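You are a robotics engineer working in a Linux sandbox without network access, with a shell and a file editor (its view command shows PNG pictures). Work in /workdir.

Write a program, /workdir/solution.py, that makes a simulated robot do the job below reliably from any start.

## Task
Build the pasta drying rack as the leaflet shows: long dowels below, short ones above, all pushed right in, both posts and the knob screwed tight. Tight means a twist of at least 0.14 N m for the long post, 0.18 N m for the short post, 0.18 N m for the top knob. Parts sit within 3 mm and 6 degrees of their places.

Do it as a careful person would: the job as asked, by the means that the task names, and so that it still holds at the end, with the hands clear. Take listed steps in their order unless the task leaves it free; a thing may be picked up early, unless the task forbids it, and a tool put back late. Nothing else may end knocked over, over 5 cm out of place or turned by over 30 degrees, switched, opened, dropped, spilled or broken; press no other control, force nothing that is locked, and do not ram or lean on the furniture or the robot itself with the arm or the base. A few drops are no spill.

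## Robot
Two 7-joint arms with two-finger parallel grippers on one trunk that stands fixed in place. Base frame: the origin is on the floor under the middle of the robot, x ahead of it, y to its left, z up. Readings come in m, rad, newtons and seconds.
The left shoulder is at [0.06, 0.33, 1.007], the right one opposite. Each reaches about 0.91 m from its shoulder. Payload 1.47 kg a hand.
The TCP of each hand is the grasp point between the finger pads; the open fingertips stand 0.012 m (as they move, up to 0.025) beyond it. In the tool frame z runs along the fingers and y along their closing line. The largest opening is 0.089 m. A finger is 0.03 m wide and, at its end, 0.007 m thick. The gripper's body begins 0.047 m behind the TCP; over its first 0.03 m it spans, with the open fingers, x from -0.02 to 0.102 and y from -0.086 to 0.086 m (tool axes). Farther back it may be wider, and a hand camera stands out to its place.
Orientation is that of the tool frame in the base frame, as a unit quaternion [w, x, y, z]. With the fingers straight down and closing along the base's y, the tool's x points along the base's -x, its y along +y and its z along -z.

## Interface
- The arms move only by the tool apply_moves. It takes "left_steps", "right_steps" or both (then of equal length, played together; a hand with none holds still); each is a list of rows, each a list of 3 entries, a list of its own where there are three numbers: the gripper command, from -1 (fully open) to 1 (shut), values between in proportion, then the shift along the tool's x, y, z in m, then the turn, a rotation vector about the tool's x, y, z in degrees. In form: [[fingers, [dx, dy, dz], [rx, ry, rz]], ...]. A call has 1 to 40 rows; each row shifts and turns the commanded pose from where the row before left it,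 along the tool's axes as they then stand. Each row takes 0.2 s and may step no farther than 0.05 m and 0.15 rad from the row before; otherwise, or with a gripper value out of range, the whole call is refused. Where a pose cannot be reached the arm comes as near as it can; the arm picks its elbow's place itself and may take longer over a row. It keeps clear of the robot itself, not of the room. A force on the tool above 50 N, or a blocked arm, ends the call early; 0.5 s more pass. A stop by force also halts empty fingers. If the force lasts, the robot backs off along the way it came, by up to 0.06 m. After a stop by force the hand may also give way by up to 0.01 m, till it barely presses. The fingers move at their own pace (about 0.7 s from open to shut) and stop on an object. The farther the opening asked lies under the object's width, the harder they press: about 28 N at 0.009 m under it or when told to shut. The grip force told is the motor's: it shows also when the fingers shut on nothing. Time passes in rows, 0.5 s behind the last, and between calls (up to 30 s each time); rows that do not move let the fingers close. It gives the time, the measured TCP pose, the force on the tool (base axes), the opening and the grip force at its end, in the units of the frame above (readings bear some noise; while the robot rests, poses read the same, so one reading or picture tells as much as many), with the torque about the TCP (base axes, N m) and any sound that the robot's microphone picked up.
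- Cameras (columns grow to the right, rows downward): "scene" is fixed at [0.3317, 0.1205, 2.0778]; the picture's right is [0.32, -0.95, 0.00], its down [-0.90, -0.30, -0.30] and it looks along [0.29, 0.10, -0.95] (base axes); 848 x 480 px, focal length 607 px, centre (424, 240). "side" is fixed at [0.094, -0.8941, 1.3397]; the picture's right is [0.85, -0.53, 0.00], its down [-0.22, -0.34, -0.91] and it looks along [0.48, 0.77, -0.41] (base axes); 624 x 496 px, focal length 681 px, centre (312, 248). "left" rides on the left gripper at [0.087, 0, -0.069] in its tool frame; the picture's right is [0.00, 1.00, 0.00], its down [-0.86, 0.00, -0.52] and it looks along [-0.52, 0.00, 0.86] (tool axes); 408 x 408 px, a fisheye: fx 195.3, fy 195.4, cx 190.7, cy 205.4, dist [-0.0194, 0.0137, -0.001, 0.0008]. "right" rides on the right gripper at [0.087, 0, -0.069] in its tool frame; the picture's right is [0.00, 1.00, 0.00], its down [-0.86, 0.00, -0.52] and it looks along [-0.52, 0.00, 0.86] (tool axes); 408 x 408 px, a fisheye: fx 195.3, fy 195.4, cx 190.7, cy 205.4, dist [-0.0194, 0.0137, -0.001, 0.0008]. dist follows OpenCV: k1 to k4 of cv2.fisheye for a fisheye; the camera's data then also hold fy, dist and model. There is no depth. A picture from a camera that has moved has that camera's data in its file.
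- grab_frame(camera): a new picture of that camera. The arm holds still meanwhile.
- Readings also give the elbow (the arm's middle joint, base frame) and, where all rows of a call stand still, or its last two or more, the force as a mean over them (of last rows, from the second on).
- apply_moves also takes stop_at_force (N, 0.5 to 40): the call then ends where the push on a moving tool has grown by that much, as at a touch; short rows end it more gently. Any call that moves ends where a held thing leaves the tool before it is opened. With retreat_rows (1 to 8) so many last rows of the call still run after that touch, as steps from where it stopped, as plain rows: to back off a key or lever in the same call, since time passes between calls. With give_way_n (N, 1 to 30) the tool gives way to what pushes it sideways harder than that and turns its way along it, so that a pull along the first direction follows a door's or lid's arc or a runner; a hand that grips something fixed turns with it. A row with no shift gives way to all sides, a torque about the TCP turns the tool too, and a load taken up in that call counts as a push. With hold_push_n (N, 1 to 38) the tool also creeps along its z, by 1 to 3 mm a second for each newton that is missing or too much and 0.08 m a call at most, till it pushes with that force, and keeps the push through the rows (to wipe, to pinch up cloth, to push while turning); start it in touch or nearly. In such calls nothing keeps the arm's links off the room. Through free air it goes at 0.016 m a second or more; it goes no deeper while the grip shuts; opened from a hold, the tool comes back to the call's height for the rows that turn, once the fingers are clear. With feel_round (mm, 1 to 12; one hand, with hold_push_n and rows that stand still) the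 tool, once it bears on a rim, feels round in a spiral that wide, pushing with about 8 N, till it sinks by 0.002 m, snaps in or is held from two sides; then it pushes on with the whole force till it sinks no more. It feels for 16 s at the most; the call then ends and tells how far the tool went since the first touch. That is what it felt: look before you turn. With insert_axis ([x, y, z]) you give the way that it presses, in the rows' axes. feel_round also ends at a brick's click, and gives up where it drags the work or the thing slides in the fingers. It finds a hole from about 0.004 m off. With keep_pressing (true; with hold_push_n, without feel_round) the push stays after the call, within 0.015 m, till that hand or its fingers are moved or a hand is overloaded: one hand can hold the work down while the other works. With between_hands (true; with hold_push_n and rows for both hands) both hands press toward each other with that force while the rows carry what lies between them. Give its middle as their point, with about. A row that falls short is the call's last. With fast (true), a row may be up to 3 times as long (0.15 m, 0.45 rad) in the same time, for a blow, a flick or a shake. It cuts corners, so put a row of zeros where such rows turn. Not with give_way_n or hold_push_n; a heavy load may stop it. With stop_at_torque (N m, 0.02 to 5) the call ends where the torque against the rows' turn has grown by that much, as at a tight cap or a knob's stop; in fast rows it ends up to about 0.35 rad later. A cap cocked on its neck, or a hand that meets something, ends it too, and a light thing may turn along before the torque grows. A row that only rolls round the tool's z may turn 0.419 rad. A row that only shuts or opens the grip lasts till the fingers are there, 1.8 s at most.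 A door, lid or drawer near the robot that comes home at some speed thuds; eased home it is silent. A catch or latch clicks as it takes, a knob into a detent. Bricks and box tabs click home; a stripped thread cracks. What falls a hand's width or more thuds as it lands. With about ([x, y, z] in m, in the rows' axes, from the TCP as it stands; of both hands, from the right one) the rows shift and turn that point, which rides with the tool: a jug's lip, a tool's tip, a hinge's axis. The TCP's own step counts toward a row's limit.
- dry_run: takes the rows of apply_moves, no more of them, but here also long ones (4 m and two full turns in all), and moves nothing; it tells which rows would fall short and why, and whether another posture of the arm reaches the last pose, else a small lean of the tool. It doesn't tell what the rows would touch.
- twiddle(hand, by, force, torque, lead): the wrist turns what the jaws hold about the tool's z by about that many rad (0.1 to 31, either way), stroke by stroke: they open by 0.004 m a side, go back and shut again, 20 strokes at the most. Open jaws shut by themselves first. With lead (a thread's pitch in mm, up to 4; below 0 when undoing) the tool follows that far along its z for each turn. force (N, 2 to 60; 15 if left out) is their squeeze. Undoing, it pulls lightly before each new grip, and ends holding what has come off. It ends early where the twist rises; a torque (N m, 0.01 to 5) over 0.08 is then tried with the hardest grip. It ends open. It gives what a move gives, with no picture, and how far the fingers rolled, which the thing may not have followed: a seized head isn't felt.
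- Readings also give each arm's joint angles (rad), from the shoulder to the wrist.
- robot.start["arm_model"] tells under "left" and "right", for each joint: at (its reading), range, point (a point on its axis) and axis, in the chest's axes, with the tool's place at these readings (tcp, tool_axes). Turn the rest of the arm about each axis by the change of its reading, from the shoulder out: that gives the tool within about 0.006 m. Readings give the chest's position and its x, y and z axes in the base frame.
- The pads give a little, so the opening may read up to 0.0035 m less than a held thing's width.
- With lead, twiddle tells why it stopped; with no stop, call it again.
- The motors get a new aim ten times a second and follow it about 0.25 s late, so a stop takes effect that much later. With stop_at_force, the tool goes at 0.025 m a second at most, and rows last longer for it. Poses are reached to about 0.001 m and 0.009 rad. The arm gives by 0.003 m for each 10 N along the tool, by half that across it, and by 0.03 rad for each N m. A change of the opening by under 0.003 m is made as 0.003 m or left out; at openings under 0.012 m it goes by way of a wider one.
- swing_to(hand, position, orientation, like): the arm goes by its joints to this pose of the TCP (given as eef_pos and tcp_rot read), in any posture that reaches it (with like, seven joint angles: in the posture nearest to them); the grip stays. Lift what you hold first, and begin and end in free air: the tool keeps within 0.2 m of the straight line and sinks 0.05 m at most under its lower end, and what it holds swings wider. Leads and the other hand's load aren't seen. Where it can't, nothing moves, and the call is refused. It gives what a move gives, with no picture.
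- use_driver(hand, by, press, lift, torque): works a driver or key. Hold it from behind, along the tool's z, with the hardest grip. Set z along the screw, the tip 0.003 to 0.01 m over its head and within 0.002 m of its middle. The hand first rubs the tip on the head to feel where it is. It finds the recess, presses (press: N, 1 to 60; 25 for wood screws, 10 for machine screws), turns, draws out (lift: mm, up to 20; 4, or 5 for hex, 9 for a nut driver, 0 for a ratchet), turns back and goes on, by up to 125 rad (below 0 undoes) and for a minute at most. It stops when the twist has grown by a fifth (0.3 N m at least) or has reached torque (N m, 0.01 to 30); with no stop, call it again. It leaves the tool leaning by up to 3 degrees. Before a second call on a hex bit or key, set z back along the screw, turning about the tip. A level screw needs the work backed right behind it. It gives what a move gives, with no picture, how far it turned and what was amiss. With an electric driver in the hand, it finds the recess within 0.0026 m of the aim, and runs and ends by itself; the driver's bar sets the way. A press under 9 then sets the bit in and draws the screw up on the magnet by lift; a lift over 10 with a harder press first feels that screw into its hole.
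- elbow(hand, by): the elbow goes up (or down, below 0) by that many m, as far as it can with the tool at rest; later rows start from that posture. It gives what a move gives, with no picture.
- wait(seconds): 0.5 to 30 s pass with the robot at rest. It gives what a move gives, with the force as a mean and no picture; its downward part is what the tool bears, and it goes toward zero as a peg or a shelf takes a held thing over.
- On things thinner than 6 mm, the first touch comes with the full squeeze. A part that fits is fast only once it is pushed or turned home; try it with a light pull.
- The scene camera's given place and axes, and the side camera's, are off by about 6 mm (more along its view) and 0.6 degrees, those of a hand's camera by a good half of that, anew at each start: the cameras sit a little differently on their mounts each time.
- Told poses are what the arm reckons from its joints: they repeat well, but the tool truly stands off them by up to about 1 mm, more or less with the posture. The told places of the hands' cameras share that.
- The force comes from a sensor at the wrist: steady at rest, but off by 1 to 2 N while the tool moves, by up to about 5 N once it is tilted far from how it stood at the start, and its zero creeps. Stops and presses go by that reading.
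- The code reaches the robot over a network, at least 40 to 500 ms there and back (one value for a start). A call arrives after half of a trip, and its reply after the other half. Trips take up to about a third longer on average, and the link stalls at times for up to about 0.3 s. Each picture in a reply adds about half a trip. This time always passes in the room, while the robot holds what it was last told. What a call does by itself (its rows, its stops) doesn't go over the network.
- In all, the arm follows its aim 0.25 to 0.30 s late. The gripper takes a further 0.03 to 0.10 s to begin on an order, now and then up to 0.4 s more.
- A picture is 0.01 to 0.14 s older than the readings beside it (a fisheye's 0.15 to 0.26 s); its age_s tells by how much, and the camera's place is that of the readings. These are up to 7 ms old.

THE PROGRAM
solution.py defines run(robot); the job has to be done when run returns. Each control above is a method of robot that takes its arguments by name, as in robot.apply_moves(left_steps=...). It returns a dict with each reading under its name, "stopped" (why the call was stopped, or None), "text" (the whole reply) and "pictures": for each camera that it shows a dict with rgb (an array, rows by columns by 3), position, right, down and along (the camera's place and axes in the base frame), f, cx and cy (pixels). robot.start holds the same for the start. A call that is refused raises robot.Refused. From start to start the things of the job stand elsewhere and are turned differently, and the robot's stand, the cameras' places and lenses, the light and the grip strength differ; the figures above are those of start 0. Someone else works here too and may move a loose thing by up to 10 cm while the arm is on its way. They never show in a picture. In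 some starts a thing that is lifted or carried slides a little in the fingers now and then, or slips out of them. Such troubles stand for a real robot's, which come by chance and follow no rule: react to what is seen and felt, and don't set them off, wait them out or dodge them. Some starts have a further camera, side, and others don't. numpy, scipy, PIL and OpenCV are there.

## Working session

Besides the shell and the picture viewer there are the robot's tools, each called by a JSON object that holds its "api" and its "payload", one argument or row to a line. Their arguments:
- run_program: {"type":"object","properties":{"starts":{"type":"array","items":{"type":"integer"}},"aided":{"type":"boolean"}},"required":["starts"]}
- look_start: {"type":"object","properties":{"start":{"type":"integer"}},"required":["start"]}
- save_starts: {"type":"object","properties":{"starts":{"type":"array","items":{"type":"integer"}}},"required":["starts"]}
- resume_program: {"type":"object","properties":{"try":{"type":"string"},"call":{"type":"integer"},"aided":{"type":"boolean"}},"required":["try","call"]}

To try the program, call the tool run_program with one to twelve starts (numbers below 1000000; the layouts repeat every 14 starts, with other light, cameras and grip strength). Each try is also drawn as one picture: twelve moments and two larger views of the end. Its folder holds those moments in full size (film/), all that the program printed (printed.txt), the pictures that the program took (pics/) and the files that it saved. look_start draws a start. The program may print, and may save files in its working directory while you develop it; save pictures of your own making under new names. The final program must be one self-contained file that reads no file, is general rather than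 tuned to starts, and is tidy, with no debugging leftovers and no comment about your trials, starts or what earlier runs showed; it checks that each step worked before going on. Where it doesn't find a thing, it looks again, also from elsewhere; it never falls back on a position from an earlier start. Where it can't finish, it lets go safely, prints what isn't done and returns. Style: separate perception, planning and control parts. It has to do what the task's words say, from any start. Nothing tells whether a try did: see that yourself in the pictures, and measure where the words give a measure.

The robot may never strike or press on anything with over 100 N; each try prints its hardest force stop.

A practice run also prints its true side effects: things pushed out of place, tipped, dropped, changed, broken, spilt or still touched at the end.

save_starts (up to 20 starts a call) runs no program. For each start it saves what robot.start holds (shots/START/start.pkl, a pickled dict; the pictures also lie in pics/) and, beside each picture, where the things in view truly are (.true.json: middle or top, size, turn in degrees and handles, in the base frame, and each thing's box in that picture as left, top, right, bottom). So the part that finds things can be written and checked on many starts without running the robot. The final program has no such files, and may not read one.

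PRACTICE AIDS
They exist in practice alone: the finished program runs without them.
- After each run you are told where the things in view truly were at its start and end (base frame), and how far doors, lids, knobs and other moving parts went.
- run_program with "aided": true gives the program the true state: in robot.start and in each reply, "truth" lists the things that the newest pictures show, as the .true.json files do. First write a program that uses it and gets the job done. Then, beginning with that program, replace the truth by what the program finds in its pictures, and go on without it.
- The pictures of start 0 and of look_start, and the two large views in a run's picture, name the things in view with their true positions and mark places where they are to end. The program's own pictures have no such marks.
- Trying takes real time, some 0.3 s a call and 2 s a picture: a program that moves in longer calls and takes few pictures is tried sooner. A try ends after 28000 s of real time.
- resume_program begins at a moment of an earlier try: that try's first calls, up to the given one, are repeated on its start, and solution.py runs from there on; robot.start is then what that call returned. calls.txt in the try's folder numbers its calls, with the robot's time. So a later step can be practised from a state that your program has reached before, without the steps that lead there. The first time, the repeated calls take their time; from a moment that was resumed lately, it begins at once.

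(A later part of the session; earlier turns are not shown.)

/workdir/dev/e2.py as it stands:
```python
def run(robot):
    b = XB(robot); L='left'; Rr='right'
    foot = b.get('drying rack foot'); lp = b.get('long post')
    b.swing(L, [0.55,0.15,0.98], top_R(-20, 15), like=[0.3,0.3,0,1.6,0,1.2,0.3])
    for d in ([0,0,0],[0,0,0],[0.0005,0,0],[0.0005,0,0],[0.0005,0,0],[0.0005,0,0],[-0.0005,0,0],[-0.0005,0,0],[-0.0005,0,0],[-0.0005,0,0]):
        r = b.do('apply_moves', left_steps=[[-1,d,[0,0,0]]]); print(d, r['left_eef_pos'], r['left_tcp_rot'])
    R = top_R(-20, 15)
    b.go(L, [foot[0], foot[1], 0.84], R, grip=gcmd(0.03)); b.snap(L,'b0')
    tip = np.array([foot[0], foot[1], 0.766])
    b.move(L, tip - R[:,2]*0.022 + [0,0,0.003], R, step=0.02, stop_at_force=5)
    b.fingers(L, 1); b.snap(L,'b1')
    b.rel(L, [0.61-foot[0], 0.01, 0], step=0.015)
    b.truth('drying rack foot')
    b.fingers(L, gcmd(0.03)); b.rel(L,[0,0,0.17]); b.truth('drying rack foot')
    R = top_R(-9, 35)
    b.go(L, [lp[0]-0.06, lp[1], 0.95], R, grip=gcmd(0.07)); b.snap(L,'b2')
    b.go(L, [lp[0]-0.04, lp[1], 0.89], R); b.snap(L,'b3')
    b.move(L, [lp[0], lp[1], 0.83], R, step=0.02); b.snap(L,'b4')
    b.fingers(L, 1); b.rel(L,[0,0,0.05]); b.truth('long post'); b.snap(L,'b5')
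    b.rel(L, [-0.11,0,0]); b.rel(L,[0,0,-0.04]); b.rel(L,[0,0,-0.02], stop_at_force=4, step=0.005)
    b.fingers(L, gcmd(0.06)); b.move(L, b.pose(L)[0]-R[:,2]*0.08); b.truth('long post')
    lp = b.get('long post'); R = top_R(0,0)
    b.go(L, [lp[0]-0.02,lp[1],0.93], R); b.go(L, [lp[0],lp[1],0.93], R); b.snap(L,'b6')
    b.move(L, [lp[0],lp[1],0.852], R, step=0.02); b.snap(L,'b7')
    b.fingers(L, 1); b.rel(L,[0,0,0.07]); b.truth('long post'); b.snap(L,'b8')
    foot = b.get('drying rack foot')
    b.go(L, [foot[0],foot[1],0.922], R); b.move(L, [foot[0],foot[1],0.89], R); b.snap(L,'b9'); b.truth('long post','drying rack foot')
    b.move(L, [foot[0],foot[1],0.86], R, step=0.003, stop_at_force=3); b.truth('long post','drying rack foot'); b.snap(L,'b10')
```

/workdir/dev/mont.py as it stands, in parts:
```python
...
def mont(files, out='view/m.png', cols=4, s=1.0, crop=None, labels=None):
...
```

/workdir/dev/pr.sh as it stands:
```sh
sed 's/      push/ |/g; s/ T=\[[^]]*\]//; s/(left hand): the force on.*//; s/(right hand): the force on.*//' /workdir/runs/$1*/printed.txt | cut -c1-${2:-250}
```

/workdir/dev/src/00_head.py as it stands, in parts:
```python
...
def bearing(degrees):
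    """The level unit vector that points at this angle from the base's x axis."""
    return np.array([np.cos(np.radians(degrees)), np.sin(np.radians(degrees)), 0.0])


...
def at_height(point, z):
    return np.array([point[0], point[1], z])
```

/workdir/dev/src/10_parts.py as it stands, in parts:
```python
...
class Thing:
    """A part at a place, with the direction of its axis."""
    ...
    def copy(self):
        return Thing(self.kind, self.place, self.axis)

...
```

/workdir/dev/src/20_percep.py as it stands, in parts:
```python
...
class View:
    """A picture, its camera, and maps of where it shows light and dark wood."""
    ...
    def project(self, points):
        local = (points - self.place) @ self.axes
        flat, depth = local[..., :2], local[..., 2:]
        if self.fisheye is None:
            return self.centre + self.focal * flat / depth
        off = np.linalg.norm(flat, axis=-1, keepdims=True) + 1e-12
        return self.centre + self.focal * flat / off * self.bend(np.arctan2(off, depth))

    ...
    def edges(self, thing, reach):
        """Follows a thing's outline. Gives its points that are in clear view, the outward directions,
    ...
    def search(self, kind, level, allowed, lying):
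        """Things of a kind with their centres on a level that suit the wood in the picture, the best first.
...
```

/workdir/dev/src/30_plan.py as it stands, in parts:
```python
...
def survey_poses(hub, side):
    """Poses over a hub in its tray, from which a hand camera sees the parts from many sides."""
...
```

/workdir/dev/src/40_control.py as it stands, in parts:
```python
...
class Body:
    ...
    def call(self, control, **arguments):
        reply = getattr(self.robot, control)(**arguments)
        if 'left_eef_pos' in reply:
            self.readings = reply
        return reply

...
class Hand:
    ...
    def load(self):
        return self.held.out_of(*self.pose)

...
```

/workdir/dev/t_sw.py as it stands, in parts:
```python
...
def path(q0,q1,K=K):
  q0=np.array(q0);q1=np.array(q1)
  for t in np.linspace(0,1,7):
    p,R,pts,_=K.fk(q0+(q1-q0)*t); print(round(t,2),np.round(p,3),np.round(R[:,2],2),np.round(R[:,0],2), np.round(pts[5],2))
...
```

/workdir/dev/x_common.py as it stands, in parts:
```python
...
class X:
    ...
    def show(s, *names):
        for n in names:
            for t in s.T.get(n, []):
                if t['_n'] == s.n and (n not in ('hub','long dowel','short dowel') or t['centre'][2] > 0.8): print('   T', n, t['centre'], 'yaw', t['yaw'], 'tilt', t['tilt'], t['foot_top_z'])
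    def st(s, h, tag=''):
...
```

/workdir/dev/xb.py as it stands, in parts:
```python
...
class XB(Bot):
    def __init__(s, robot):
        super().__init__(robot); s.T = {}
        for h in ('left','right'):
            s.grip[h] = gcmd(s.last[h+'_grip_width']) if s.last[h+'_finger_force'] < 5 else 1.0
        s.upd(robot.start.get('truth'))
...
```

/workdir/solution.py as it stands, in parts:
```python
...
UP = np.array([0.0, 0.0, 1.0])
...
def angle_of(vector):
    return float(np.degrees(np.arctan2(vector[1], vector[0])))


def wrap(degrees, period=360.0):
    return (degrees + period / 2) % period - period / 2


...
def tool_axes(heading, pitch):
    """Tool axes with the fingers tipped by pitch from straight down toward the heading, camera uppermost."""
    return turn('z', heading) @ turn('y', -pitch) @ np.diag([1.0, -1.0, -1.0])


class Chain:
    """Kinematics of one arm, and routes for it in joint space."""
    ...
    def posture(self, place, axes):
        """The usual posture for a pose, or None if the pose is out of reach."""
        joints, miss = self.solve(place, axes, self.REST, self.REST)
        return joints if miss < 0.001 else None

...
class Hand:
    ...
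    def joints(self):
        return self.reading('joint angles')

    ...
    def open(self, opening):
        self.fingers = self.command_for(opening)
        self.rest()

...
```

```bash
                          (f'push {dowel.name} {number} right in', self.push_dowel),
                          ('turn the hub on', self.turn_on)]
        return steps + [('set the top knob on', self.mount, KNOB), ('screw the top knob tight', self.tighten),
                        ('stagger the tiers', self.stagger), ('take the hands away', self.stand_back)]

    # -- getting about

    @property
    def cruise(self):
        """A height for the TCP at which the fingers pass over all loose parts and dowels."""
        dowels = [tier.height + 0.055 for tier in self.rack.tiers] if self.rack else []
        return max([self.eyes.table + 0.2] + dowels)

    def rise(self, hand, z=0.0):
        z = max(z, self.cruise)
        if hand.aim[0][2] < z - 0.005:
            hand.move(at_height(hand.aim[0], z))

    def park(self, hand):
        place = np.array([0.36, hand.sign * 0.48, self.eyes.table + 0.34])
        if np.linalg.norm(hand.place - place) > 0.01:
            hand.travel(place, tool_axes(0, 20))

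    def withdraw(self, hand):
        """Lets go of what is fixed, keeps what is loose, and gets out of the way."""
        hand.move(*hand.pose)
        if hand.held is None and hand.fingers > 0.99:
            hand.open(hand.width + 0.02)
        near_rack = self.rack and np.linalg.norm((hand.place - self.rack.foot.place)[:2]) < 0.12
        self.rise(hand, self.rack.top + (0.11 if hand.held else 0.06) if near_rack else 0.0)
        self.park(hand)

    def stand_back(self):
        for hand in self.hands.values():
            self.withdraw(hand)

    def side_of(self, part):
        return 1 if part.place[1] > self.spot[1] else -1

    # -- finding

    def take_stock(self):
        self.stand_back()
        scene = self.eyes.look('scene')
        self.eyes.find_table(scene)
        parts = [part for kind, count in KIT.items() for part in self.eyes.as_laid_out(scene, kind)[:count]]
        hubs = sorted((part for part in parts if part.kind is HUB), key=lambda hub: hub.place[1])
        if parts[0].kind is not FOOT or len(hubs) < 2:
            raise Trouble('the foot and the hubs are not in view')
        heights, shifts = [], []
        for side, hub in zip((-1, 1), hubs):
            hand, views = self.hands[side], []
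            for pose in survey_poses(hub, side):
                hand.travel(*pose, opening=0.004)
                views.append(self.eyes.look(hand.side))
            self.park(hand)
            guesses = [part for part in parts if not part.lying and abs(part.place[1] - hub.place[1]) < 0.3]
            seen, table = self.eyes.calibrate(hand.side, views, guesses)
            heights.append(table)
            shifts += [min((part.place - guess.place for guess in guesses if guess.kind is part.kind),
                           key=np.linalg.norm) for part in seen]
        shift = at_height(np.median(shifts, axis=0), np.mean(heights) - self.eyes.table)
        self.eyes.table += shift[2]
        self.eyes.mounts['scene'][:3] += at_height(shift, 0) @ scene.told_axes
        for part in parts:
            part.place += shift
        self.rack, self.loose = Rack(parts[0]), parts[1:]
        self.spot = self.eyes.work_spot(scene, self.rack.foot)

    def find_again(self, kind):
        self.stand_back()
        scene = self.eyes.look('scene').without(self.rack.things)
        self.loose += self.eyes.as_laid_out(scene, kind)[:1]

    def whereabouts(self, kind, side):
        """A loose part of a kind; of several, the nearest to the rack on the given side."""
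        if not any(part.kind is kind for part in self.loose):
            self.find_again(kind)
        parts = [part for part in self.loose if part.kind is kind]
        if not parts:
            raise Trouble(f'no {kind.name} is to be seen')
        return min(parts, key=lambda part: np.linalg.norm(part.place - self.spot - [0, 0.1 * side, 0]))

    def watch_rack(self, hand):
        view = self.eyes.look(hand.side)
        self.eyes.follow_rack(view, self.rack)
        return view

    # -- the foot

    def draw_foot(self):
        """Takes the foot by its stud and slides it over the table to the work spot."""
        rack, hand = self.rack, self.hands[1 if self.spot[1] > 0 else -1]
        heading = -15 * hand.sign
        stud = rack.foot.place[2] + FOOT.grip
        for rise in (0.17, 0.06, 0.025):
            for _ in range(3):
                before = rack.at(stud + rise)
                if rise > 0.1:
                    hand.travel(*pose_at(before - 0.03 * bearing(heading), heading), opening=FOOT.opening)
                else:
                    hand.move(*pose_at(before, heading))
                self.watch_rack(hand)
                if np.linalg.norm(rack.at(before[2]) - before) < 0.015:
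                    break
        place, axes = pose_at(rack.at(stud + 0.003), heading)
        hand.settle(place + UP * 0.008, axes)
        if hand.move(place - UP * 0.012, step=0.003, stop_at_force=3) is None:
            raise Trouble('the fingers do not touch the foot')
        hand.settle(at_height(place, hand.place[2] + 0.002), axes)
        hand.close()
        if not hand.grips(0.008):
            raise Trouble('the fingers have missed the stud')
        drag = at_height(self.spot - rack.foot.place, 0)
        hand.shift(drag, step=0.015)
        rack.foot.place += drag
        hand.open(FOOT.opening)
        self.rise(hand)
        self.watch_rack(hand)
        if np.linalg.norm((rack.foot.place - self.spot)[:2]) > 0.015:
            raise Trouble('the foot has not come along')

    # -- picking up

    def fetch(self, kind, side=0):
        """Picks up a part of a kind, unless a hand has one. Looks at it on the way down, as it may be moved."""
        for hand in self.hands.values():
            if hand.held is not None and hand.grips(2 * kind.radius):
                return hand
            hand.held = None
        part = self.whereabouts(kind, side)
        self.loose.remove(part)
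        hand = self.hands[side if kind.lies else self.side_of(part)]
        self.park(self.hands[-hand.sign])
        for _ in range(4):
            heading = grasp_heading(hand.chain, part, self.loose + self.rack.things, bias=(0, 15, -15)[self.tries % 3])
            if heading is None:
                raise Trouble(f'the {kind.name} is out of reach')
            top = part.place[2] + (0 if part.lying else kind.top)
            place, axes = pose_at(part.place + part.axis * kind.grip, heading)
            hover = max(self.cruise, top + 0.09)
            self.rise(hand)
            hand.travel(at_height(place, hover), axes, kind.opening)
            part, moved = self.spy(hand, part)
            if moved > 0.04:
                continue
            if part.lying:
                heading += wrap(angle_of(part.axis) - heading, 180)
            place, axes = pose_at(part.place + part.axis * kind.grip, heading)
            hand.move(at_height(place, top + 0.055), axes)
            part, moved = self.spy(hand, part)
            if moved < 0.01:
                break
        else:
            raise Trouble(f'the {kind.name} does not stay in one place')
        self.loose = [other for other in self.loose if other.kind is not kind or separation(other, part) > 0.02]
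        if part.lying:
            heading += wrap(angle_of(part.axis) - heading, 180)
        place, axes = pose_at(part.place + part.axis * kind.grip, heading)
        hand.move(at_height(place, top + 0.045), axes)
        if hand.move(place, step=0.005, stop_at_force=8):
            raise Trouble(f'the fingers have met something beside the {kind.name}')
        hand.settle(place, axes)
        held = part.into(*hand.pose)
        hand.close()
        if not hand.grips(2 * kind.radius):
            raise Trouble(f'the fingers have missed the {kind.name}')
        hand.held = Thing(kind, held.place * [1, 0, 1], unit(held.axis * [1, 0, 1]))
        hand.shift(UP * 0.03, step=0.015)
        self.rise(hand, hover)
        self.check_grip(hand)
        return hand

    def spy(self, hand, guess):
        """Looks for a loose part. Gives it, and how far it is from the guess."""
        view = self.eyes.look(hand.side).without(self.rack.things)
        part = self.eyes.track(view, guess)
        if part is None:
            raise Trouble(f'the {guess.kind.name} is not where it was')
        return part, np.linalg.norm(part.centre - guess.centre)

    @staticmethod
    def check_grip(hand):
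        kind = hand.held.kind
        if not hand.grips(2 * kind.radius):
            hand.held = None
            raise Trouble(f'the {kind.name} has slipped out of the fingers')

    def check_load(self, hand, view):
        self.check_grip(hand)
        load = self.eyes.measure_load(view, hand)
        if load.support > 0.4:
            hand.held = load.into(*hand.pose)

    # -- posts, hubs and the knob

    def mount(self, kind, dowel=None):
        """Sets a part onto the top of the stack. A hub is for the given kind of dowels."""
        rack = self.rack
        side = self.side_of(self.whereabouts(dowel, 0)) if dowel else 0
        hand = self.fetch(kind, side)
        heading = -40 * hand.sign
        axes = tool_axes(heading)
        rest = rack.seat + kind.rests
        lift = UP * (rack.top - rest)

        def down():
            return rack.at(rest) - axes @ hand.held.place

        hand.travel(down() + lift + UP * 0.025 - 0.06 * bearing(heading), axes)
        self.check_load(hand, self.watch_rack(hand))
        hand.move(down() + lift + UP * 0.012)
        for offset in [np.zeros(3)] + [0.003 * bearing(heading + angle) for angle in (0, 180, 60, 240, 120, 300)]:
            hand.settle(down() + offset + lift + UP * 0.005, axes)
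            self.check_grip(hand)
            hand.move(down() + offset - UP * 0.009, step=0.004, stop_at_force=9)
            gap, push = hand.place[2] - down()[2], hand.force[2]
            if gap < 0.003:
                break
            hand.move(at_height(hand.place, down()[2] + lift[2] + 0.005))
        else:
            raise Trouble(f'the {kind.name} does not go on')
        if gap < -0.005 or push < 2:
            raise Trouble(f'the {kind.name} finds nothing to rest on')
        hand.move(hand.place, axes)
        hand.open(kind.opening + 0.003)
        hand.held = None
        rack.add(kind)
        if dowel:
            rack.tiers.append(Tier(dowel, side, rest + HUB.middle))
        hand.shift(0.03 * (UP - bearing(heading)))
        self.rise(hand, rack.top + 0.05)

    def tighten(self):
        """Screws the uppermost part down, pressing on it so that the loose foot does not turn along."""
        rack, hand = self.rack, self.hands[1 if self.spot[1] > 0 else -1]
        kind, seat = rack.stack[-1]
        self.park(self.hands[-hand.sign])
        z = seat + kind.rests + min(kind.profile[-1, 0], kind.top - 0.002)
        over = rack.top + kind.rests + 0.037
        hand.travel(rack.at(over), tool_axes(0, 0), kind.opening - 0.008)
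        self.watch_rack(hand)
        hand.move(rack.at(over))
        turned = 0.0
        for _ in range(kind.turns + 4):
            hand.roll(np.degrees(hand.joints[6] - WRIST_RANGE))
            hand.settle(rack.at(z - kind.rests * min(turned / 360 / kind.turns, 1)), hand.aim[1])
            free = hand.torque[2]
            hand.close()
            if not hand.grips(2 * kind.radius):
                raise Trouble(f'the {kind.name} is not between the fingers')
            hand.shift(-UP * 0.011)
            wound = hand.joints[6]
            stopped = hand.roll(np.degrees(wound + WRIST_RANGE - 0.0), sink=0.001, stop_at_torque=0.12)
            turned += np.degrees(wound - hand.joints[6])
            if stopped and self.twist_home(hand, free) > kind.torque + 0.06:
                break
            hand.move(hand.place, hand.pose[1])
            hand.open(2 * kind.radius + 0.016)
        else:
            raise Trouble(f'the {kind.name} does not get tight')
        hand.move(hand.place, hand.pose[1])
        hand.open(kind.opening - 0.008)
        hand.move(at_height(hand.aim[0], over))
        self.rise(hand)

    @staticmethod
    def twist_home(hand, free):
        """Turns on in small steps till the twist is well above what counts as tight. Gives the highest twist."""
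        twist = 0.0
        for _ in range(14):
            if twist > 0.35 or hand.joints[6] < -WRIST_RANGE - 0.1:
                break
            if hand.force[2] < 12:
                hand.shift(-UP * (15 - hand.force[2]) * 0.0007)
            hand.roll(5)
            twist = max(twist, hand.torque[2] - free)
        return twist

    # -- dowels

    def hole_near(self, hand, view, direction):
        angle = view.hole(self.rack.hub(self.rack.tiers[-1]))
        if angle is None:
            raise Trouble(f'the {hand.side} camera sees no hole in the hub')
        return direction + wrap(angle - direction, 90)

    def swing_round(self, hand, degrees):
        """Carries what the hand grips round the rack's axis."""
        (place, axes), centre = hand.pose, self.rack.at(hand.place[2])
        arc = [turn('z', angle) for angle in np.linspace(0, degrees, int(abs(degrees) / 5) + 2)[1:]]
        hand.follow([(centre + step @ (place - centre), step @ axes) for step in arc])
        return wrap(angle_of(hand.pose[1][:, 1]) - angle_of(axes[:, 1]))

    def grip_hub(self, hand, heading):
        tier = self.rack.tiers[-1]
        hand.travel(*pose_at(self.rack.at(tier.height + 0.075), heading), opening=0.08)
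        self.watch_rack(hand)
        hand.move(*pose_at(self.rack.at(tier.height + 0.03), heading))
        hand.settle(*pose_at(self.rack.at(tier.height), heading))
        hand.close()
        if not hand.grips(2 * HUB.radius):
            raise Trouble('the fingers have missed the hub')

    def free_hub(self, hand):
        hand.open(0.08)
        hand.shift(UP * 0.075)

    def aim_hub(self):
        """Turns the bare hub till a hole faces the hand that brings the dowels."""
        tier = self.rack.tiers[-1]
        hand, direction = self.hands[tier.side], 90 * tier.side
        for _ in range(3):
            hand.travel(*pose_at(self.rack.at(tier.height + 0.03) + 0.13 * bearing(direction), direction + 180))
            error = self.hole_near(hand, self.watch_rack(hand), direction) - direction
            self.rise(hand, tier.height + 0.09)
            if abs(error) < 6:
                return
            self.grip_hub(hand, -40 * tier.side + error / 2)
            self.swing_round(hand, -error)
            self.free_hub(hand)
        raise Trouble('the hub does not turn')

    def start_dowel(self):
        """One hand holds the hub between its holes; the other sets the tip of a dowel into the free hole."""
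        rack, tier = self.rack, self.rack.tiers[-1]
        hand, holder = self.fetch(tier.dowel, tier.side), self.hands[-tier.side]
        direction = 90 * tier.side

        def at_mouth():
            """The pose that has the dowel in line with the hole and its tip at the hub's wall."""
            slope = np.degrees(np.arctan2(hand.held.axis[0], hand.held.axis[2]))
            axes = tool_axes(direction + 180, 90 - slope % 180)
            middle = rack.at(tier.height) + bearing(direction) * (tier.home + HOLE_DEPTH)
            return middle - axes @ hand.held.place, axes

        place, axes = at_mouth()
        hand.travel(place + 0.04 * bearing(direction) + UP * 0.05, axes)
        self.check_grip(hand)
        hand.move(place + 0.025 * bearing(direction))
        view = self.watch_rack(hand)
        self.check_load(hand, view)
        direction = self.hole_near(hand, view, direction)
        self.grip_hub(holder, direction - 45 * tier.side)
        view = self.watch_rack(hand)
        self.check_load(hand, view)
        direction = self.hole_near(hand, view, direction)
        mouth, axes = at_mouth()
        out, aside = bearing(direction), bearing(direction + 90)
        for across, up in ((0, 0), (0, 1), (0, -1), (1, 0), (-1, 0), (0, 2), (0, -2)):
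            place = mouth + 0.0025 * (across * aside + up * UP)
            hand.settle(place + 0.005 * out, axes)
            self.check_grip(hand)
            hand.move(place - 0.007 * out, step=0.003, stop_at_force=4)
            if (place - hand.place) @ out > 0.003:
                break
            hand.move(hand.place + 0.006 * out)
        else:
            hand.move(mouth + 0.025 * out)
            raise Trouble('the dowel does not find the hole')
        tier.spokes.append(direction)
        self.entry = (place, axes)
        hand.held = None

    def press(self, hand, holder, mouth, axes, limit):
        """Pushes toward the hub in short steps, while the holder keeps its place against the push.
        mouth is the TCP's place at no depth. Gives the depth and the force after each step."""
        out, hold = bearing(self.rack.tiers[-1].spokes[-1]), holder.pose
        course = [(0.0, 0.0)]
        while course[-1][1] < limit and course[-1][0] < HOLE_DEPTH + 0.003 and len(course) < 24:
            ahead = mouth - out * ((mouth - hand.place) @ out + 0.003)
            self.body.step_both({hand: hand.corrected(ahead, axes), holder: holder.corrected(*hold)})
            course.append(((mouth - hand.place + holder.place - hold[0]) @ out, hand.force @ out))
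        self.body.step_both({hand: hand.pose, holder: holder.pose})
        return np.array(course).T

    def push_dowel(self):
        """Pushes the dowel home. Its stop must be felt at the hole's full depth, or the fingers may have slid."""
        rack, tier = self.rack, self.rack.tiers[-1]
        hand, holder = self.hands[tier.side], self.hands[-tier.side]
        direction = tier.spokes[-1]
        if self.entry is not None:
            depth, force = self.press(hand, holder, *self.entry, limit=26)
            self.entry = None
            deep = depth > HOLE_DEPTH - 0.002
            if force[deep].max(initial=0) > max(force[~deep].max() + 2.5, 16):
                return
            hand.open(tier.dowel.opening)
            hand.shift(UP * 0.04)
        else:
            self.grip_hub(holder, direction - 45 * tier.side)
            hand.travel(*pose_at(rack.spoke(tier, direction).place + UP * 0.05, direction + 180))
        out, axes = bearing(direction), tool_axes(direction + 180)
        mouth = rack.at(tier.height) + out * (HUB.radius + tier.dowel.length) - axes @ FINGERTIP
        hand.move(mouth + UP * 0.04 + 0.004 * out, axes)
        hand.close()
        hand.settle(mouth + 0.004 * out, axes)
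        hand.move(mouth - HOLE_DEPTH * out, step=0.004, stop_at_force=5)
        depth, force = self.press(hand, holder, mouth, axes, limit=32)
        hand.shift(0.008 * out)
        hand.shift(UP * 0.04)
        hand.open(tier.dowel.opening)
        if depth[-1] < HOLE_DEPTH - 0.0025 or force.max() < 16:
            raise Trouble('the dowel does not go home')

    def grip_spoke(self, hand, tier, angle, radius):
        point = self.rack.at(tier.height) + radius * bearing(angle)
        hand.move(*pose_at(point + UP * 0.04, angle + 180))
        hand.settle(*pose_at(point, angle + 180))
        hand.close()
        if not hand.grips(2 * tier.dowel.radius):
            raise Trouble('the fingers have missed the dowel')

    def turn_on(self):
        """Turns the hub by its newest dowel: to the next hole, or the full lower tier into its stagger."""
        tier = self.rack.tiers[-1]
        hand, holder = self.hands[tier.side], self.hands[-tier.side]
        full = len(tier.spokes) == 4
        target = tier.side * (180 if not full else 90 + STAGGER * (len(self.rack.tiers) == 1))
        if not hand.grips(2 * tier.dowel.radius):
            self.grip_spoke(hand, tier, tier.spokes[-1], tier.home)
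        if holder.grips(2 * HUB.radius):
            self.free_hub(holder)
        self.park(holder)
        if abs(wrap(target - tier.spokes[-1])) > 8:
            tier.turn(self.swing_round(hand, wrap(target - tier.spokes[-1])))
        hand.open(tier.dowel.opening)
        self.rise(hand, tier.height + 0.07)

    def stagger(self):
        """The hubs turn freely, so the lower tier is set between the upper dowels last of all."""
        rack, (lower, upper) = self.rack, self.rack.tiers
        hand = self.hands[1 if self.spot[1] > 0 else -1]
        side = 135 * hand.sign
        self.park(self.hands[-hand.sign])
        for _ in range(3):
            hand.travel(*pose_at(rack.at(upper.height + 0.06) + 0.09 * bearing(side), side + 180), opening=0.028)
            view = self.watch_rack(hand)
            angles = [view.spokes(rack.hub(tier), tier.dowel) for tier in (lower, upper)]
            if None in angles:
                raise Trouble('the dowels do not show')
            error = wrap(angles[0] - angles[1] - STAGGER, 90)
            if abs(error) < 2:
                return
            angle = side + wrap(angles[0] - side, 90)
            radius = lower.home + lower.dowel.length / 2 - 0.015
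            hand.move(*pose_at(rack.at(upper.height + 0.06) + radius * bearing(angle), angle + 180))
            self.grip_spoke(hand, lower, angle, radius)
            self.swing_round(hand, -error)
            hand.open(0.028)
            self.rise(hand, upper.height + 0.075)
        raise Trouble('the lower tier does not turn')

    # -- when a step fails

    def set_down(self):
        """Lays what a hand still holds on the table, and takes the hands away."""
        self.stand_back()


def run(robot):
    job = Job(robot)
    steps = job.steps()
    for done, (name, action, *arguments) in enumerate(steps):
        for job.tries in range(4):
            try:
                if job.tries:
                    job.stand_back()
                action(*arguments)
                break
            except (Trouble, robot.Refused) as trouble:
                print(f'Could not {name}: {trouble}.')
        else:
            print('Giving up. Not done:', '; '.join(step[0] for step in steps[done:]))
            try:
                job.set_down()
            except (Trouble, robot.Refused) as trouble:
                print(f'Could not clear the hands: {trouble}.')
            return
    print('The rack is built.')
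E
python - <<'E'
p='/workdir/dev/src/40_control.py'; s=open(p).read()
s=s.replace('''    def corrected(''','''    def roll(self, degrees, sink=0.0, **options):
        """Turns about the tool's z, and sinks along it early in the turn."""
        (place, axes), count = self.aim, int(abs(degrees) / 20) + 1
        return self.follow([(place + axes[:, 2] * sink * min(1, 3 * i / count), axes @ turn('z', degrees * i / count))
                            for i in range(1, count + 1)], **options)

    def corrected(''')
open(p,'w').write(s)
p='/workdir/dev/src/30_plan.py'; s=open(p).read()
s=s.replace("PITCH = 45.0\n","PITCH = 45.0\nWRIST_RANGE = 2.85  # rad to either side, for screwing\n")
open(p,'w').write(s)
p='/workdir/dev/src/10_parts.py'; s=open(p).read()
s=s.replace("PAD = np.array([-0.006, 0.0, 0.0145])    # the middle of the shut pads, in the tool frame\n","PAD = np.array([-0.006, 0.0, 0.0145])           # the middle of the shut pads, in the tool frame\nFINGERTIP = np.array([0.015, 0.0, 0.025])       # their upper front edge\n")
open(p,'w').write(s)
E
```

```text
(no output)
```

```bash
cd /workdir && ls runs/023_start0 runs/023_start0/pics | head -30; tail -5 runs/023_start0/calls.txt | cut -c1-200; head -c 600 runs/023_start0/pics/$(ls runs/023_start0/pics | grep json | tail -1); df -h /workdir | tail -1; du -sh runs
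```

```text
runs/023_start0:
calls.txt
film
film.png
k1.pkl
k2.pkl
k3.pkl
pics
printed.txt
scene4.pkl
solution.py

runs/023_start0/pics:
742_right.json
742_right.png
746_right.json
746_right.png
749_right.json
749_right.png
828_left.json
828_left.png
832_scene.json
832_scene.png
763 919.8 s apply_moves
764 920.0 s grab_frame
765 922.6 s swing_to
766 924.2 s swing_to
767 924.4 s grab_frame
{"position": [0.3317, 0.1205, 2.0778], "right": [0.3169, -0.9485, 0.0], "down": [-0.9037, -0.302, -0.3034], "along": [0.2878, 0.0962, -0.9529], "f": 606.8, "cx": 424.0, "cy": 240.0, "age_s": 0.095}/dev/vda        252G  1.7G   80G   3% /
264M	runs
```

```bash
cd /workdir && cat > dev/hook.py <<'E'


# ---------------------------------------------------------------- DEV
import base64, io, pickle, sys, time
np.set_printoptions(precision=1, suppress=True, linewidth=250)
KIND = {'drying rack foot': FOOT, 'hub': HUB, 'long post': LONG_POST, 'short post': SHORT_POST, 'top knob': KNOB, 'long dowel': LONG_DOWEL, 'short dowel': SHORT_DOWEL}
class D: calls = 0; T = None; n = 0; t = 0; job = None
class Proxy:
    def __init__(s, r): s.r = r; s.start = r.start; s.Refused = r.Refused
    def __getattr__(s, n):
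        f = getattr(s.r, n)
        def g(**a):
            D.calls += 1; r = f(**a); D.t = r.get('time', D.t)
            if n == 'grab_frame': D.T = r.get('truth'); D.pic = r['pictures'][a['camera']]
            extra = [l for l in r['text'].split('\n') if l and not l.startswith(('left_', 'right_', 'time', 'chest', 'left joints', 'right joints', 'truth'))]
            extra = [e for e in extra if not (('stop_at_force' in a or 'stop_at_torque' in a) and 'grown' in e)]
            if extra and n != 'grab_frame': print('   !', n, D.t, [e[:150] for e in extra])
            return r
        return g
def truth_of(thing):
    c = [t for t in D.T or [] if KIND.get(t['name']) is thing.kind]
    if not c: return None, None
    def place(t): return np.array(t['centre']) - (0 if thing.kind.lies else thing.axis * thing.kind.top / 2)
    t = min(c, key=lambda t: np.linalg.norm(place(t) - thing.place)); return place(t), t
def err(tag, thing):
    if thing is None: print('   ', tag, 'None'); return
    p, t = truth_of(thing); s = f'   {tag} #{D.n} {thing.kind.name} sup {thing.support:.2f}'
    if p is None: print(s, thing.place * 1000); return
    s += f' err {(thing.place - p) * 1000}'
    if thing.kind.lies: s += f" dyaw {wrap(angle_of(thing.axis) - t['yaw'] - 90, 180):.1f} slope {np.degrees(thing.axis[2]):.1f}"
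    if t['tilt'] != (90 if thing.kind.lies else 0): s += f" TILT {t['tilt']}"
    print(s)
def patch(cls, name):
    def deco(f):
        old = getattr(cls, name); new = lambda *a, **k: f(old, *a, **k)
        setattr(cls, name, staticmethod(new) if isinstance(cls.__dict__[name], staticmethod) else new)
    return deco
class P(pickle.Pickler):
    def persistent_id(s, o): return o.name if isinstance(o, Kind) else ('cls', o.__name__) if o in (Thing, Tier, Rack) else None
    def persistent_id(s, o):
        if isinstance(o, Kind): return o.name
        if isinstance(o, type) and o in (Thing, Tier, Rack): return o.__name__
class U(pickle.Unpickler):
    def persistent_load(s, n): return {**{k.name: k for k in KIT}, 'Thing': Thing, 'Tier': Tier, 'Rack': Rack}[n]
def state(job):
    b = io.BytesIO(); P(b).dump({'job': {k: v for k, v in vars(job).items() if k not in ('body', 'eyes', 'hands')}, 'eyes': {k: v for k, v in vars(job.eyes).items() if k != 'body'},
        'hands': {s: {k: v for k, v in vars(h).items() if k not in ('body', 'chain')} for s, h in job.hands.items()}}); return b.getvalue()
@patch(Eyes, 'look')
def _(old, s, camera):
    v = old(s, camera); D.n += 1
    pic = dict(D.pic, rgb=cv2.imencode('.png', np.asarray(D.pic['rgb']))[1])
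    pickle.dump({'pic': pic, 'camera': camera, 'state': {k: x for k, x in s.body.readings.items() if k not in ('pictures', 'arm_model', 'text')}, 'truth': D.T, 'job': state(D.job), 'by': [sys._getframe(i).f_code.co_name for i in (2, 3)]}, open(f'v{D.n:03d}.pkl', 'wb'))
    return v
@patch(Eyes, 'track')
def _(old, s, *a, **k):
    t = old(s, *a, **k); err('track', t); return t
@patch(Eyes, 'follow_rack')
def _(old, s, view, rack, *a, **k):
    r = old(s, view, rack, *a, **k)
    if rack.tiers: err('rack', rack.hub(rack.tiers[-1]))
    return r
@patch(Eyes, 'measure_load')
def _(old, view, hand):
    before = hand.load; t = old(view, hand); print('    load moved', (t.place - before.place) * 1000, end=''); err('', t); return t
@patch(Eyes, 'calibrate')
def _(old, s, camera, *a):
    parts, table = old(s, camera, *a); m = s.mounts[camera]; print('   mount', camera, m[:3] * 1000, np.round(np.degrees(m[3:]), 2).tolist(), 'table %.4f' % table)
    for p in parts: err('calib', p)
    return parts, table
@patch(Job, 'hole_near')
def _(old, s, *a):
    r = old(s, *a); t = truth_of(s.rack.hub(s.rack.tiers[-1]))[1]; print('    hole %.1f' % r, t and 'err %.1f' % wrap(r - t['yaw'], 90)); return r
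@patch(Job, 'press')
def _(old, *a, **k):
    r = old(*a, **k); print('    press', ' '.join('%.1f/%.0f' % (d * 1000, f) for d, f in r.T[1:])); return r
@patch(Job, 'twist_home')
def _(old, hand, *a):
    r = old(hand, *a); print('    twist %.2f' % r, hand.force, 'q7 %.2f' % hand.joints[6]); return r
@patch(Hand, 'move')
def _(old, h, place, *a, **k):
    r = old(h, place, *a, **k)
    if 'stop_at_force' in k and (r or np.linalg.norm(h.force) > 3): print('    guarded', h.side[0], 'stop' if r else 'end', 'short by', (h.place - place) * 1000, 'F', h.force)
    return r
@patch(Job, 'steps')
def _(old, job):
    D.job = job
    if RESUME:
        st = U(io.BytesIO(base64.b64decode(RESUME))).load(); vars(job).update(st['job']); vars(job.eyes).update(st['eyes'])
        for s, h in job.hands.items(): vars(h).update(st['hands'][s])
    def wrapped(i, name, action):
        def f(*a):
            print(f'== {i} {name} call {D.calls} t {D.t:.0f} cpu {time.process_time():.0f}')
            if not job.tries: open(f's{i:02d}.state', 'wb').write(state(job))
            return action(*a)
        return f
    return [(n, wrapped(i, n, a), *r) for i, (n, a, *r) in enumerate(old(job))][FIRST:LAST]
_run = run
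def run(robot):
    D.calls = CALL0; _run(Proxy(robot)); print('calls', D.calls, 't', D.t)
    if D.job.spot is not None: print('spot', D.job.spot * 1000)
E
cat > dev/mk.py <<'E'
"""mk.py final | mk.py dev [last] | mk.py resume RUN step [last]"""
import sys,glob,re,base64
src=''.join(open(f).read() for f in sorted(glob.glob('/workdir/dev/src/*.py')))
src=re.sub(r'\n{4,}','\n\n\n',src)
a=sys.argv[1:]
if a[0]!='final':
    first,last,res,call=0,None,None,0
    if a[0]=='dev' and len(a)>1: last=int(a[1])
    if a[0]=='resume':
        d=glob.glob(f'/workdir/runs/{a[1]}_*')[0]; first=int(a[2]); last=int(a[3]) if len(a)>3 else None
        res=base64.b64encode(open(f'{d}/s{first:02d}.state','rb').read()).decode()
        call=int(re.search(rf'== {first} .*? call (\d+)',open(d+'/printed.txt').read()).group(1)); print(d,'call',call)
    src+=f'\nFIRST, LAST, RESUME, CALL0 = {first}, {last}, {res!r}, {call}\n'+open('/workdir/dev/hook.py').read()
    import os
    if os.path.exists('/workdir/dev/extra.py'): src+=open('/workdir/dev/extra.py').read(); print('with extra')
open('/workdir/solution.py','w').write(src); compile(src,'s','exec')
E
python dev/mk.py dev 2 && python - <<'E'
import pickle,glob,json,numpy as np
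exec(open('/workdir/solution.py').read().split('FIRST, LAST')[0])
for s in (0,3,10,12):
    d=pickle.load(open(f'/workdir/shots/{s}/start.pkl','rb')); T=json.load(open(glob.glob(f'/workdir/shots/{s}/pics/*scene*.true.json')[0]))['things']
    hubs=sorted((t['centre'] for t in T if t['name']=='hub'),key=lambda c:c[1])
    for side,h,c in zip((-1,1),('right','left'),hubs):
        C=Chain(d,h); q=C.posture(np.array([.36,side*.48,1.08]),tool_axes(0,20)); print(s,h,np.round(q,2),[C.posture(*p) is not None for p in survey_poses(Thing(HUB,np.array(c)-UP*.013),side)])
E
```

```text
0 right [-0.27 -0.77 -0.22  2.45 -0.    1.13 -0.45] [True, True, True, True, True, True]
0 left [-0.27 -0.77 -0.22  2.45 -0.    1.13 -0.45] [True, True, True, True, True, True]
3 right [-0.27 -0.77 -0.22  2.45 -0.    1.13 -0.45] [True, True, True, True, True, True]
3 left [-0.27 -0.77 -0.22  2.45 -0.    1.13 -0.45] [True, True, True, True, True, True]
10 right [-0.27 -0.77 -0.22  2.45 -0.    1.13 -0.45] [True, True, True, True, True, True]
10 left [-0.27 -0.77 -0.22  2.45 -0.    1.13 -0.45] [True, True, True, True, True, True]
12 right [-0.27 -0.77 -0.22  2.45 -0.    1.13 -0.45] [True, True, True, True, True, True]
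12 left [-0.27 -0.77 -0.22  2.45 -0.    1.13 -0.45] [True, True, True, True, True, True]
```

{"api": "run_program", "payload": {
  "starts": [1,10,12],
  "aided": true
}}

```text
start 1: the program ran to its end; ended at 132 s after 101 calls; force stops 0; side effects: none; picture: runs/024_start1/film.png
truly, at the start (base frame, m): drying rack foot middle [0.702, 0.139, 0.757], turned -87.0 degrees; hub middle [0.617, 0.328, 0.758], turned -86.0 degrees; long dowel middle [0.672, 0.397, 0.761], turned -86.0 degrees; long dowel middle [0.669, 0.437, 0.761], turned -86.0 degrees; long dowel middle [0.667, 0.477, 0.761], turned -86.0 degrees; long dowel middle [0.664, 0.517, 0.761], turned -86.0 degrees; hub middle [0.61, -0.055, 0.758], turned -90.0 degrees; short dowel middle [0.67, -0.12, 0.761], turned -90.0 degrees; short dowel middle [0.67, -0.16, 0.761], turned -90.0 degrees; short dowel middle [0.67, -0.2, 0.761], turned -90.0 degrees; short dowel middle [0.67, -0.24, 0.761], turned -90.0 degrees; long post middle [0.801, 0.346, 0.816], turned -86.0 degrees; short post middle [0.795, -0.06, 0.795], turned -90.0 degrees; top knob middle [0.705, -0.06, 0.763], turned -90.0 degrees
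truly, at the end (base frame, m): drying rack foot middle [0.602, 0.138, 0.757], turned -88.0 degrees; hub middle [0.617, 0.328, 0.758], turned -86.0 degrees; long dowel middle [0.672, 0.397, 0.761], turned -86.0 degrees; long dowel middle [0.669, 0.437, 0.761], turned -86.0 degrees; long dowel middle [0.667, 0.477, 0.761], turned -86.0 degrees; long dowel middle [0.664, 0.517, 0.761], turned -86.0 degrees; hub middle [0.61, -0.055, 0.758], turned -90.0 degrees; short dowel middle [0.67, -0.12, 0.761], turned -90.0 degrees; short dowel middle [0.67, -0.16, 0.761], turned -90.0 degrees; short dowel middle [0.67, -0.2, 0.761], turned -90.0 degrees; short dowel middle [0.67, -0.24, 0.761], turned -90.0 degrees; long post middle [0.801, 0.346, 0.816], turned -86.0 degrees; short post middle [0.795, -0.06, 0.795], turned -90.0 degrees; top knob middle [0.705, -0.06, 0.763], turned -90.0 degrees; blue rack tray middle [0.695, 0.424, 0.749], turned -86.0 degrees; grey rack tray middle [0.695, -0.145, 0.749], turned -90.0 degrees
truly, parts that move: white pizza box left front ear turns from 90 (shut) to 0 (open) degrees: -0 at the start, -0 to -0 on the way, -0 at the end; white pizza box left side turns from 90 (shut) to 0 (open) degrees: 0 at the start, 0 to 0 on the way, 0 at the end
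== 0 find the parts call 0 t 0 cpu 0
   mount right [ 2.6 -1.4  0.5] [-0.08, -0.05, -0.11] table 0.7433
   calib #7 foot sup 0.99 err [-0.8 -1.1  3.7]
   calib #7 hub sup 0.92 err [-0.4 -0.2  3.3]
   calib #7 short post sup 0.88 err [-1.8 -0.5  3.1]
   calib #7 top knob sup 0.80 err [-0.3 -0.7  3.4]
   mount left [ 2.5  0.2 -3.6] [-0.35, -0.21, -0.14] table 0.7393
   calib #13 foot sup 0.98 err [-0.3 -1.9 -0.5]
   calib #13 hub sup 0.82 err [ 0.   0.3 -0.9]
   calib #13 long post sup 0.91 err [ 0.4 -1.  -0.4]
== 1 draw the foot near call 77 t 105 cpu 4
   track #14 foot sup 1.00 err [-0.4 -1.2  1.4]
   track #15 foot sup 1.00 err [-0.3 -1.7  1.4]
   track #16 foot sup 1.00 err [-0.8 -1.9  1.6]
   ! apply_moves 121.0 ["stopped in row 4 (left hand): the force on the tool changed by as much as was asked; the commanded pose now lies on the row's line, as far along as th"]
    guarded l stop short by [ 0.7 -0.1 15.5] F [-0.2  0.5 -0.1]
   track #17 foot sup 1.00 err [ 1.  -0.5  1.3]
The rack is built.
calls 101 t 132.0
spot [600.  137.9 741.3]

start 10: the program ran to its end; ended at 139 s after 98 calls; force stops 0; side effects: none; picture: runs/024_start10/film.png
truly, at the start (base frame, m): drying rack foot middle [0.698, -0.01, 0.757], turned -99.0 degrees; hub middle [0.61, 0.205, 0.758], turned -90.0 degrees; long dowel middle [0.67, 0.27, 0.761], turned -90.0 degrees; long dowel middle [0.67, 0.31, 0.761], turned -90.0 degrees; long dowel middle [0.67, 0.35, 0.761], turned -90.0 degrees; long dowel middle [0.67, 0.39, 0.761], turned -90.0 degrees; hub middle [0.651, -0.197, 0.758], turned -98.0 degrees; short dowel middle [0.702, -0.269, 0.761], turned -98.0 degrees; short dowel middle [0.696, -0.309, 0.761], turned -98.0 degrees; short dowel middle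 [0.691, -0.348, 0.761], turned -98.0 degrees; short dowel middle [0.686, -0.388, 0.761], turned -98.0 degrees; long post middle [0.795, 0.21, 0.816], turned -90.0 degrees; short post middle [0.834, -0.226, 0.795], turned -98.0 degrees; top knob middle [0.744, -0.214, 0.763], turned -98.0 degrees; blue rack tray middle [0.695, 0.295, 0.749], turned -90.0 degrees
truly, at the end (base frame, m): drying rack foot middle [0.6, -0.009, 0.757], turned -92.0 degrees; hub middle [0.61, 0.205, 0.758], turned -90.0 degrees; long dowel middle [0.67, 0.27, 0.761], turned -90.0 degrees; long dowel middle [0.67, 0.31, 0.761], turned -90.0 degrees; long dowel middle [0.67, 0.35, 0.761], turned -90.0 degrees; long dowel middle [0.67, 0.39, 0.761], turned -90.0 degrees; hub middle [0.651, -0.197, 0.758], turned -98.0 degrees; short dowel middle [0.702, -0.269, 0.761], turned -98.0 degrees; short dowel middle [0.696, -0.309, 0.761], turned -98.0 degrees; short dowel middle [0.691, -0.348, 0.761], turned -98.0 degrees; short dowel middle [0.686, -0.388, 0.761], turned -98.0 degrees; long post middle [0.795, 0.21, 0.816], turned -90.0 degrees; short post middle [0.834, -0.226, 0.795], turned -98.0 degrees; top knob middle [0.744, -0.214, 0.763], turned -98.0 degrees; grey rack tray middle [0.723, -0.297, 0.749], turned -98.0 degrees; blue rack tray middle [0.695, 0.295, 0.749], turned -90.0 degrees
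truly, parts that move: white pizza box left side turns from 90 (shut) to 0 (open) degrees: 0 at the start, 0 to 0 on the way, 0 at the end; white pizza box left front ear turns from 90 (shut) to 0 (open) degrees: -0 at the start, -0 to -0 on the way, -0 at the end
== 0 find the parts call 0 t 0 cpu 0
   mount right [ 2.9 -3.  -5.4] [0.18, 0.17, 0.01] table 0.7411
   calib #7 foot sup 0.99 err [0.5 0.5 1.3]
   calib #7 hub sup 0.91 err [-0.   0.8  1. ]
   calib #7 short post sup 0.83 err [-0.4 -0.   0.9]
   calib #7 top knob sup 0.82 err [ 1.4 -0.3  1.1]
   mount left [-2.4 -2.1  1. ] [-0.28, 0.31, -0.15] table 0.7375
   calib #13 foot sup 0.71 err [ 2.2 -5.1 -2.4]
   calib #13 hub sup 0.89 err [-0.1  0.7 -2.7]
   calib #13 long post sup 0.88 err [ 0.8  1.  -2. ]
== 1 draw the foot near call 75 t 112 cpu 4
   track #14 foot sup 1.00 err [ 0.4  0.3 -0.6]
   track #15 foot sup 0.76 err [ 1.8  1.  -0.6]
   track #16 foot sup 0.53 err [ 1.7  1.4 -0.6]
   ! apply_moves 130.6 ["stopped in row 3 (right hand): the force on the tool changed by as much as was asked; the commanded pose now lies on the row's line, as far along as t"]
    guarded r stop short by [-0.3  0.4 17.7] F [-0.7  0.1  1.1]
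   track #17 foot sup 1.00 err [ 1.7  0.6 -0.7]
The rack is built.
calls 98 t 138.8
spot [600.   -9.2 739.3]

start 12: the program ran to its end; ended at 130 s after 98 calls; force stops 0; side effects: none; picture: runs/024_start12/film.png
truly, at the start (base frame, m): drying rack foot middle [0.72, 0.155, 0.757], turned -176.0 degrees; hub middle [0.606, 0.361, 0.758], turned -98.0 degrees; long dowel middle [0.674, 0.417, 0.761], turned -98.0 degrees; long dowel middle [0.68, 0.457, 0.761], turned -98.0 degrees; long dowel middle [0.685, 0.496, 0.761], turned -98.0 degrees; long dowel middle [0.691, 0.536, 0.761], turned -98.0 degrees; hub middle [0.61, -0.055, 0.758], turned -90.0 degrees; short dowel middle [0.67, -0.12, 0.761], turned -90.0 degrees; short dowel middle [0.67, -0.16, 0.761], turned -90.0 degrees; short dowel middle [0.67, -0.2, 0.761], turned -90.0 degrees; short dowel middle [0.67, -0.24, 0.761], turned -90.0 degrees; long post middle [0.79, 0.34, 0.816], turned -98.0 degrees; short post middle [0.795, -0.06, 0.795], turned -90.0 degrees; top knob middle [0.705, -0.06, 0.763], turned -90.0 degrees; grey rack tray middle [0.695, -0.145, 0.749], turned -90.0 degrees
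truly, at the end (base frame, m): drying rack foot middle [0.603, 0.154, 0.757], turned -178.0 degrees; hub middle [0.606, 0.361, 0.758], turned -98.0 degrees; long dowel middle [0.674, 0.417, 0.761], turned -98.0 degrees; long dowel middle [0.68, 0.457, 0.761], turned -98.0 degrees; long dowel middle [0.685, 0.496, 0.761], turned -98.0 degrees; long dowel middle [0.691, 0.536, 0.761], turned -98.0 degrees; hub middle [0.61, -0.055, 0.758], turned -90.0 degrees; short dowel middle [0.67, -0.12, 0.761], turned -90.0 degrees; short dowel middle [0.67, -0.16, 0.761], turned -90.0 degrees; short dowel middle [0.67, -0.2, 0.761], turned -90.0 degrees; short dowel middle [0.67, -0.24, 0.761], turned -90.0 degrees; long post middle [0.79, 0.34, 0.816], turned -98.0 degrees; short post middle [0.795, -0.06, 0.795], turned -90.0 degrees; top knob middle [0.705, -0.06, 0.763], turned -90.0 degrees; blue rack tray middle [0.702, 0.438, 0.749], turned -98.0 degrees; grey rack tray middle [0.695, -0.145, 0.749], turned -90.0 degrees
== 0 find the parts call 0 t 0 cpu 0
   mount right [ 1.3 -2.4 -8. ] [-0.59, 0.15, -0.17] table 0.7415
   calib #7 foot sup 0.99 err [-0.3  1.7  1.7]
   calib #7 hub sup 0.91 err [-0.6  1.1  1.4]
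   calib #7 short post sup 0.91 err [-1.4  0.7  1.3]
   calib #7 top knob sup 0.82 err [-0.6  0.5  1.5]
   mount left [ 4.4 -1.4 -4.1] [-0.32, -0.07, -0.53] table 0.7405
   calib #13 foot sup 0.98 err [ 0.1 -0.8  0.7]
   calib #13 hub sup 0.82 err [-0.1  0.   0.3]
   calib #13 long post sup 0.91 err [-0.8 -0.5  0.9]
== 1 draw the foot near call 75 t 104 cpu 4
   track #14 foot sup 1.00 err [-0.4  0.3  1.1]
   track #15 foot sup 1.00 err [-0.3 -0.3  1.2]
   track #16 foot sup 1.00 err [-0.3 -0.1  1.4]
   ! apply_moves 120.3 ["stopped in row 4 (left hand): the force on the tool changed by as much as was asked; the commanded pose now lies on the row's line, as far along as th"]
    guarded l stop short by [ 0.5  0.1 15.5] F [-0.3 -0.3  1.1]
   track #17 foot sup 1.00 err [ 0.1 -0.2  1.1]
The rack is built.
calls 98 t 130.0
spot [600.  154.9 741. ]
```

```bash
cd /workdir && cat > dev/tl.py <<'E'
import pickle,json,glob,time,sys,io
sys.path.insert(0,'/workdir/dev')
from mont import mont
for f in ('00_head','10_parts','20_percep','30_plan'): exec(compile(open(f'/workdir/dev/src/{f}.py').read(),f,'exec'))
np.set_printoptions(precision=2,suppress=True,linewidth=200)
KIND={'drying rack foot':FOOT,'hub':HUB,'long post':LONG_POST,'short post':SHORT_POST,'top knob':KNOB,'long dowel':LONG_DOWEL,'short dowel':SHORT_DOWEL}
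class U(pickle.Unpickler):
    def persistent_load(s, n): return {**{k.name: k for k in KIT}, 'Thing': Thing, 'Tier': Tier, 'Rack': Rack}[n]
def true_things(T):
    out=[]
    for t in T or []:
        k=KIND.get(t['name'])
        if k is None: continue
        c=np.array(t['centre'])
        if k.lies: out.append(Thing(k,c,bearing(t['yaw']+90)))
        else: out.append(Thing(k,at_height(c,t['foot_top_z'][0])))
    return out
def grippers(st):
    out=[]
    for h in ('left','right'):
        w,x,y,z=st[h+'_tcp_rot']; out.append((np.array(st[h+'_eef_pos']),Rotation.from_quat([x,y,z,w]).as_matrix(),st[h+'_grip_width']))
    return out
def loadv(f,mount=None):
    d=pickle.load(open(f,'rb')); p=d['pic']; fish=p.get('model')=='fisheye'
    if p['rgb'].ndim<3: p['rgb']=cv2.imdecode(p['rgb'],cv2.IMREAD_COLOR)
    job=U(io.BytesIO(d['job'])).load() if 'job' in d else None
    if mount is None: mount=job['eyes']['mounts'][d['camera']].copy() if job else np.zeros(6)
    v=View(p,mount,grippers(d['state']) if fish else ()); v.raw=p['rgb']; v.state=d['state']; v.truth=true_things(d['truth']); v.T=d['truth']; v.job=job; v.camera=d.get('camera'); v.by=d.get('by'); return v
def V(run,start,n,mount=None): return loadv(f'/workdir/runs/{int(run):03d}_start{start}/v{n:03d}.pkl',mount)
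def draw(v,things,s=2,crop=None,mask=True):
    im=v.raw.astype(np.float32).copy()
    if mask: im[v.clear==0]=im[v.clear==0]*0.6+[0,0,70]
    im=cv2.resize(im.astype(np.uint8),None,fx=s,fy=s,interpolation=cv2.INTER_CUBIC)
    for t in things:
        p,a,o,f=v.edges(t,2)
        if len(p)==0: continue
        for u,ok in zip((v.project(p)+0.5)*s-0.5,f): cv2.circle(im,(int(round(u[0])),int(round(u[1]))),1,(0,255,0) if ok else (255,0,0),-1)
    if crop: im=im[int(crop[1]*s):int(crop[3]*s),int(crop[0]*s):int(crop[2]*s)]
    return im
def classes(v): return (np.dstack([v.wood['dark']+v.wood['light'],v.wood['light']+0.3*v.green,0.4*(v.clear==0)])*255).clip(0,255).astype(np.uint8)
E
cat > dev/t7.py <<'E'
exec(open('/workdir/dev/tl.py').read())
ms=V(24,10,17).job['eyes']['mounts']; ims=[]
for n in range(1,18):
    v=V(24,10,n); print(n,v.camera,[t.place[:2]*1000 for t in v.truth if t.kind is FOOT],end='; ')
for n in (8,9,10,11,12,13,15,16):
    v=V(24,10,n); v=V(24,10,n,ms[v.camera]); ims.append(draw(v,v.truth,s=1))
mont(ims,cols=4)
E
python dev/t7.py
```

```text
1 scene [array([698., -10.])]; 2 right [array([698., -10.])]; 3 right [array([698., -10.])]; 4 right [array([698., -10.])]; 5 right [array([698., -10.])]; 6 right [array([698., -10.])]; 7 right [array([698., -10.])]; 8 left [array([698., -10.])]; 9 left [array([698., -10.])]; 10 left [array([698., -10.])]; 11 left [array([698., -10.])]; 12 left [array([698., -10.])]; 13 left [array([698., -10.])]; 14 right [array([698., -10.])]; 15 right [array([698., -10.])]; 16 right [array([698., -10.])]; 17 right [array([600.,  -9.])]; 
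```

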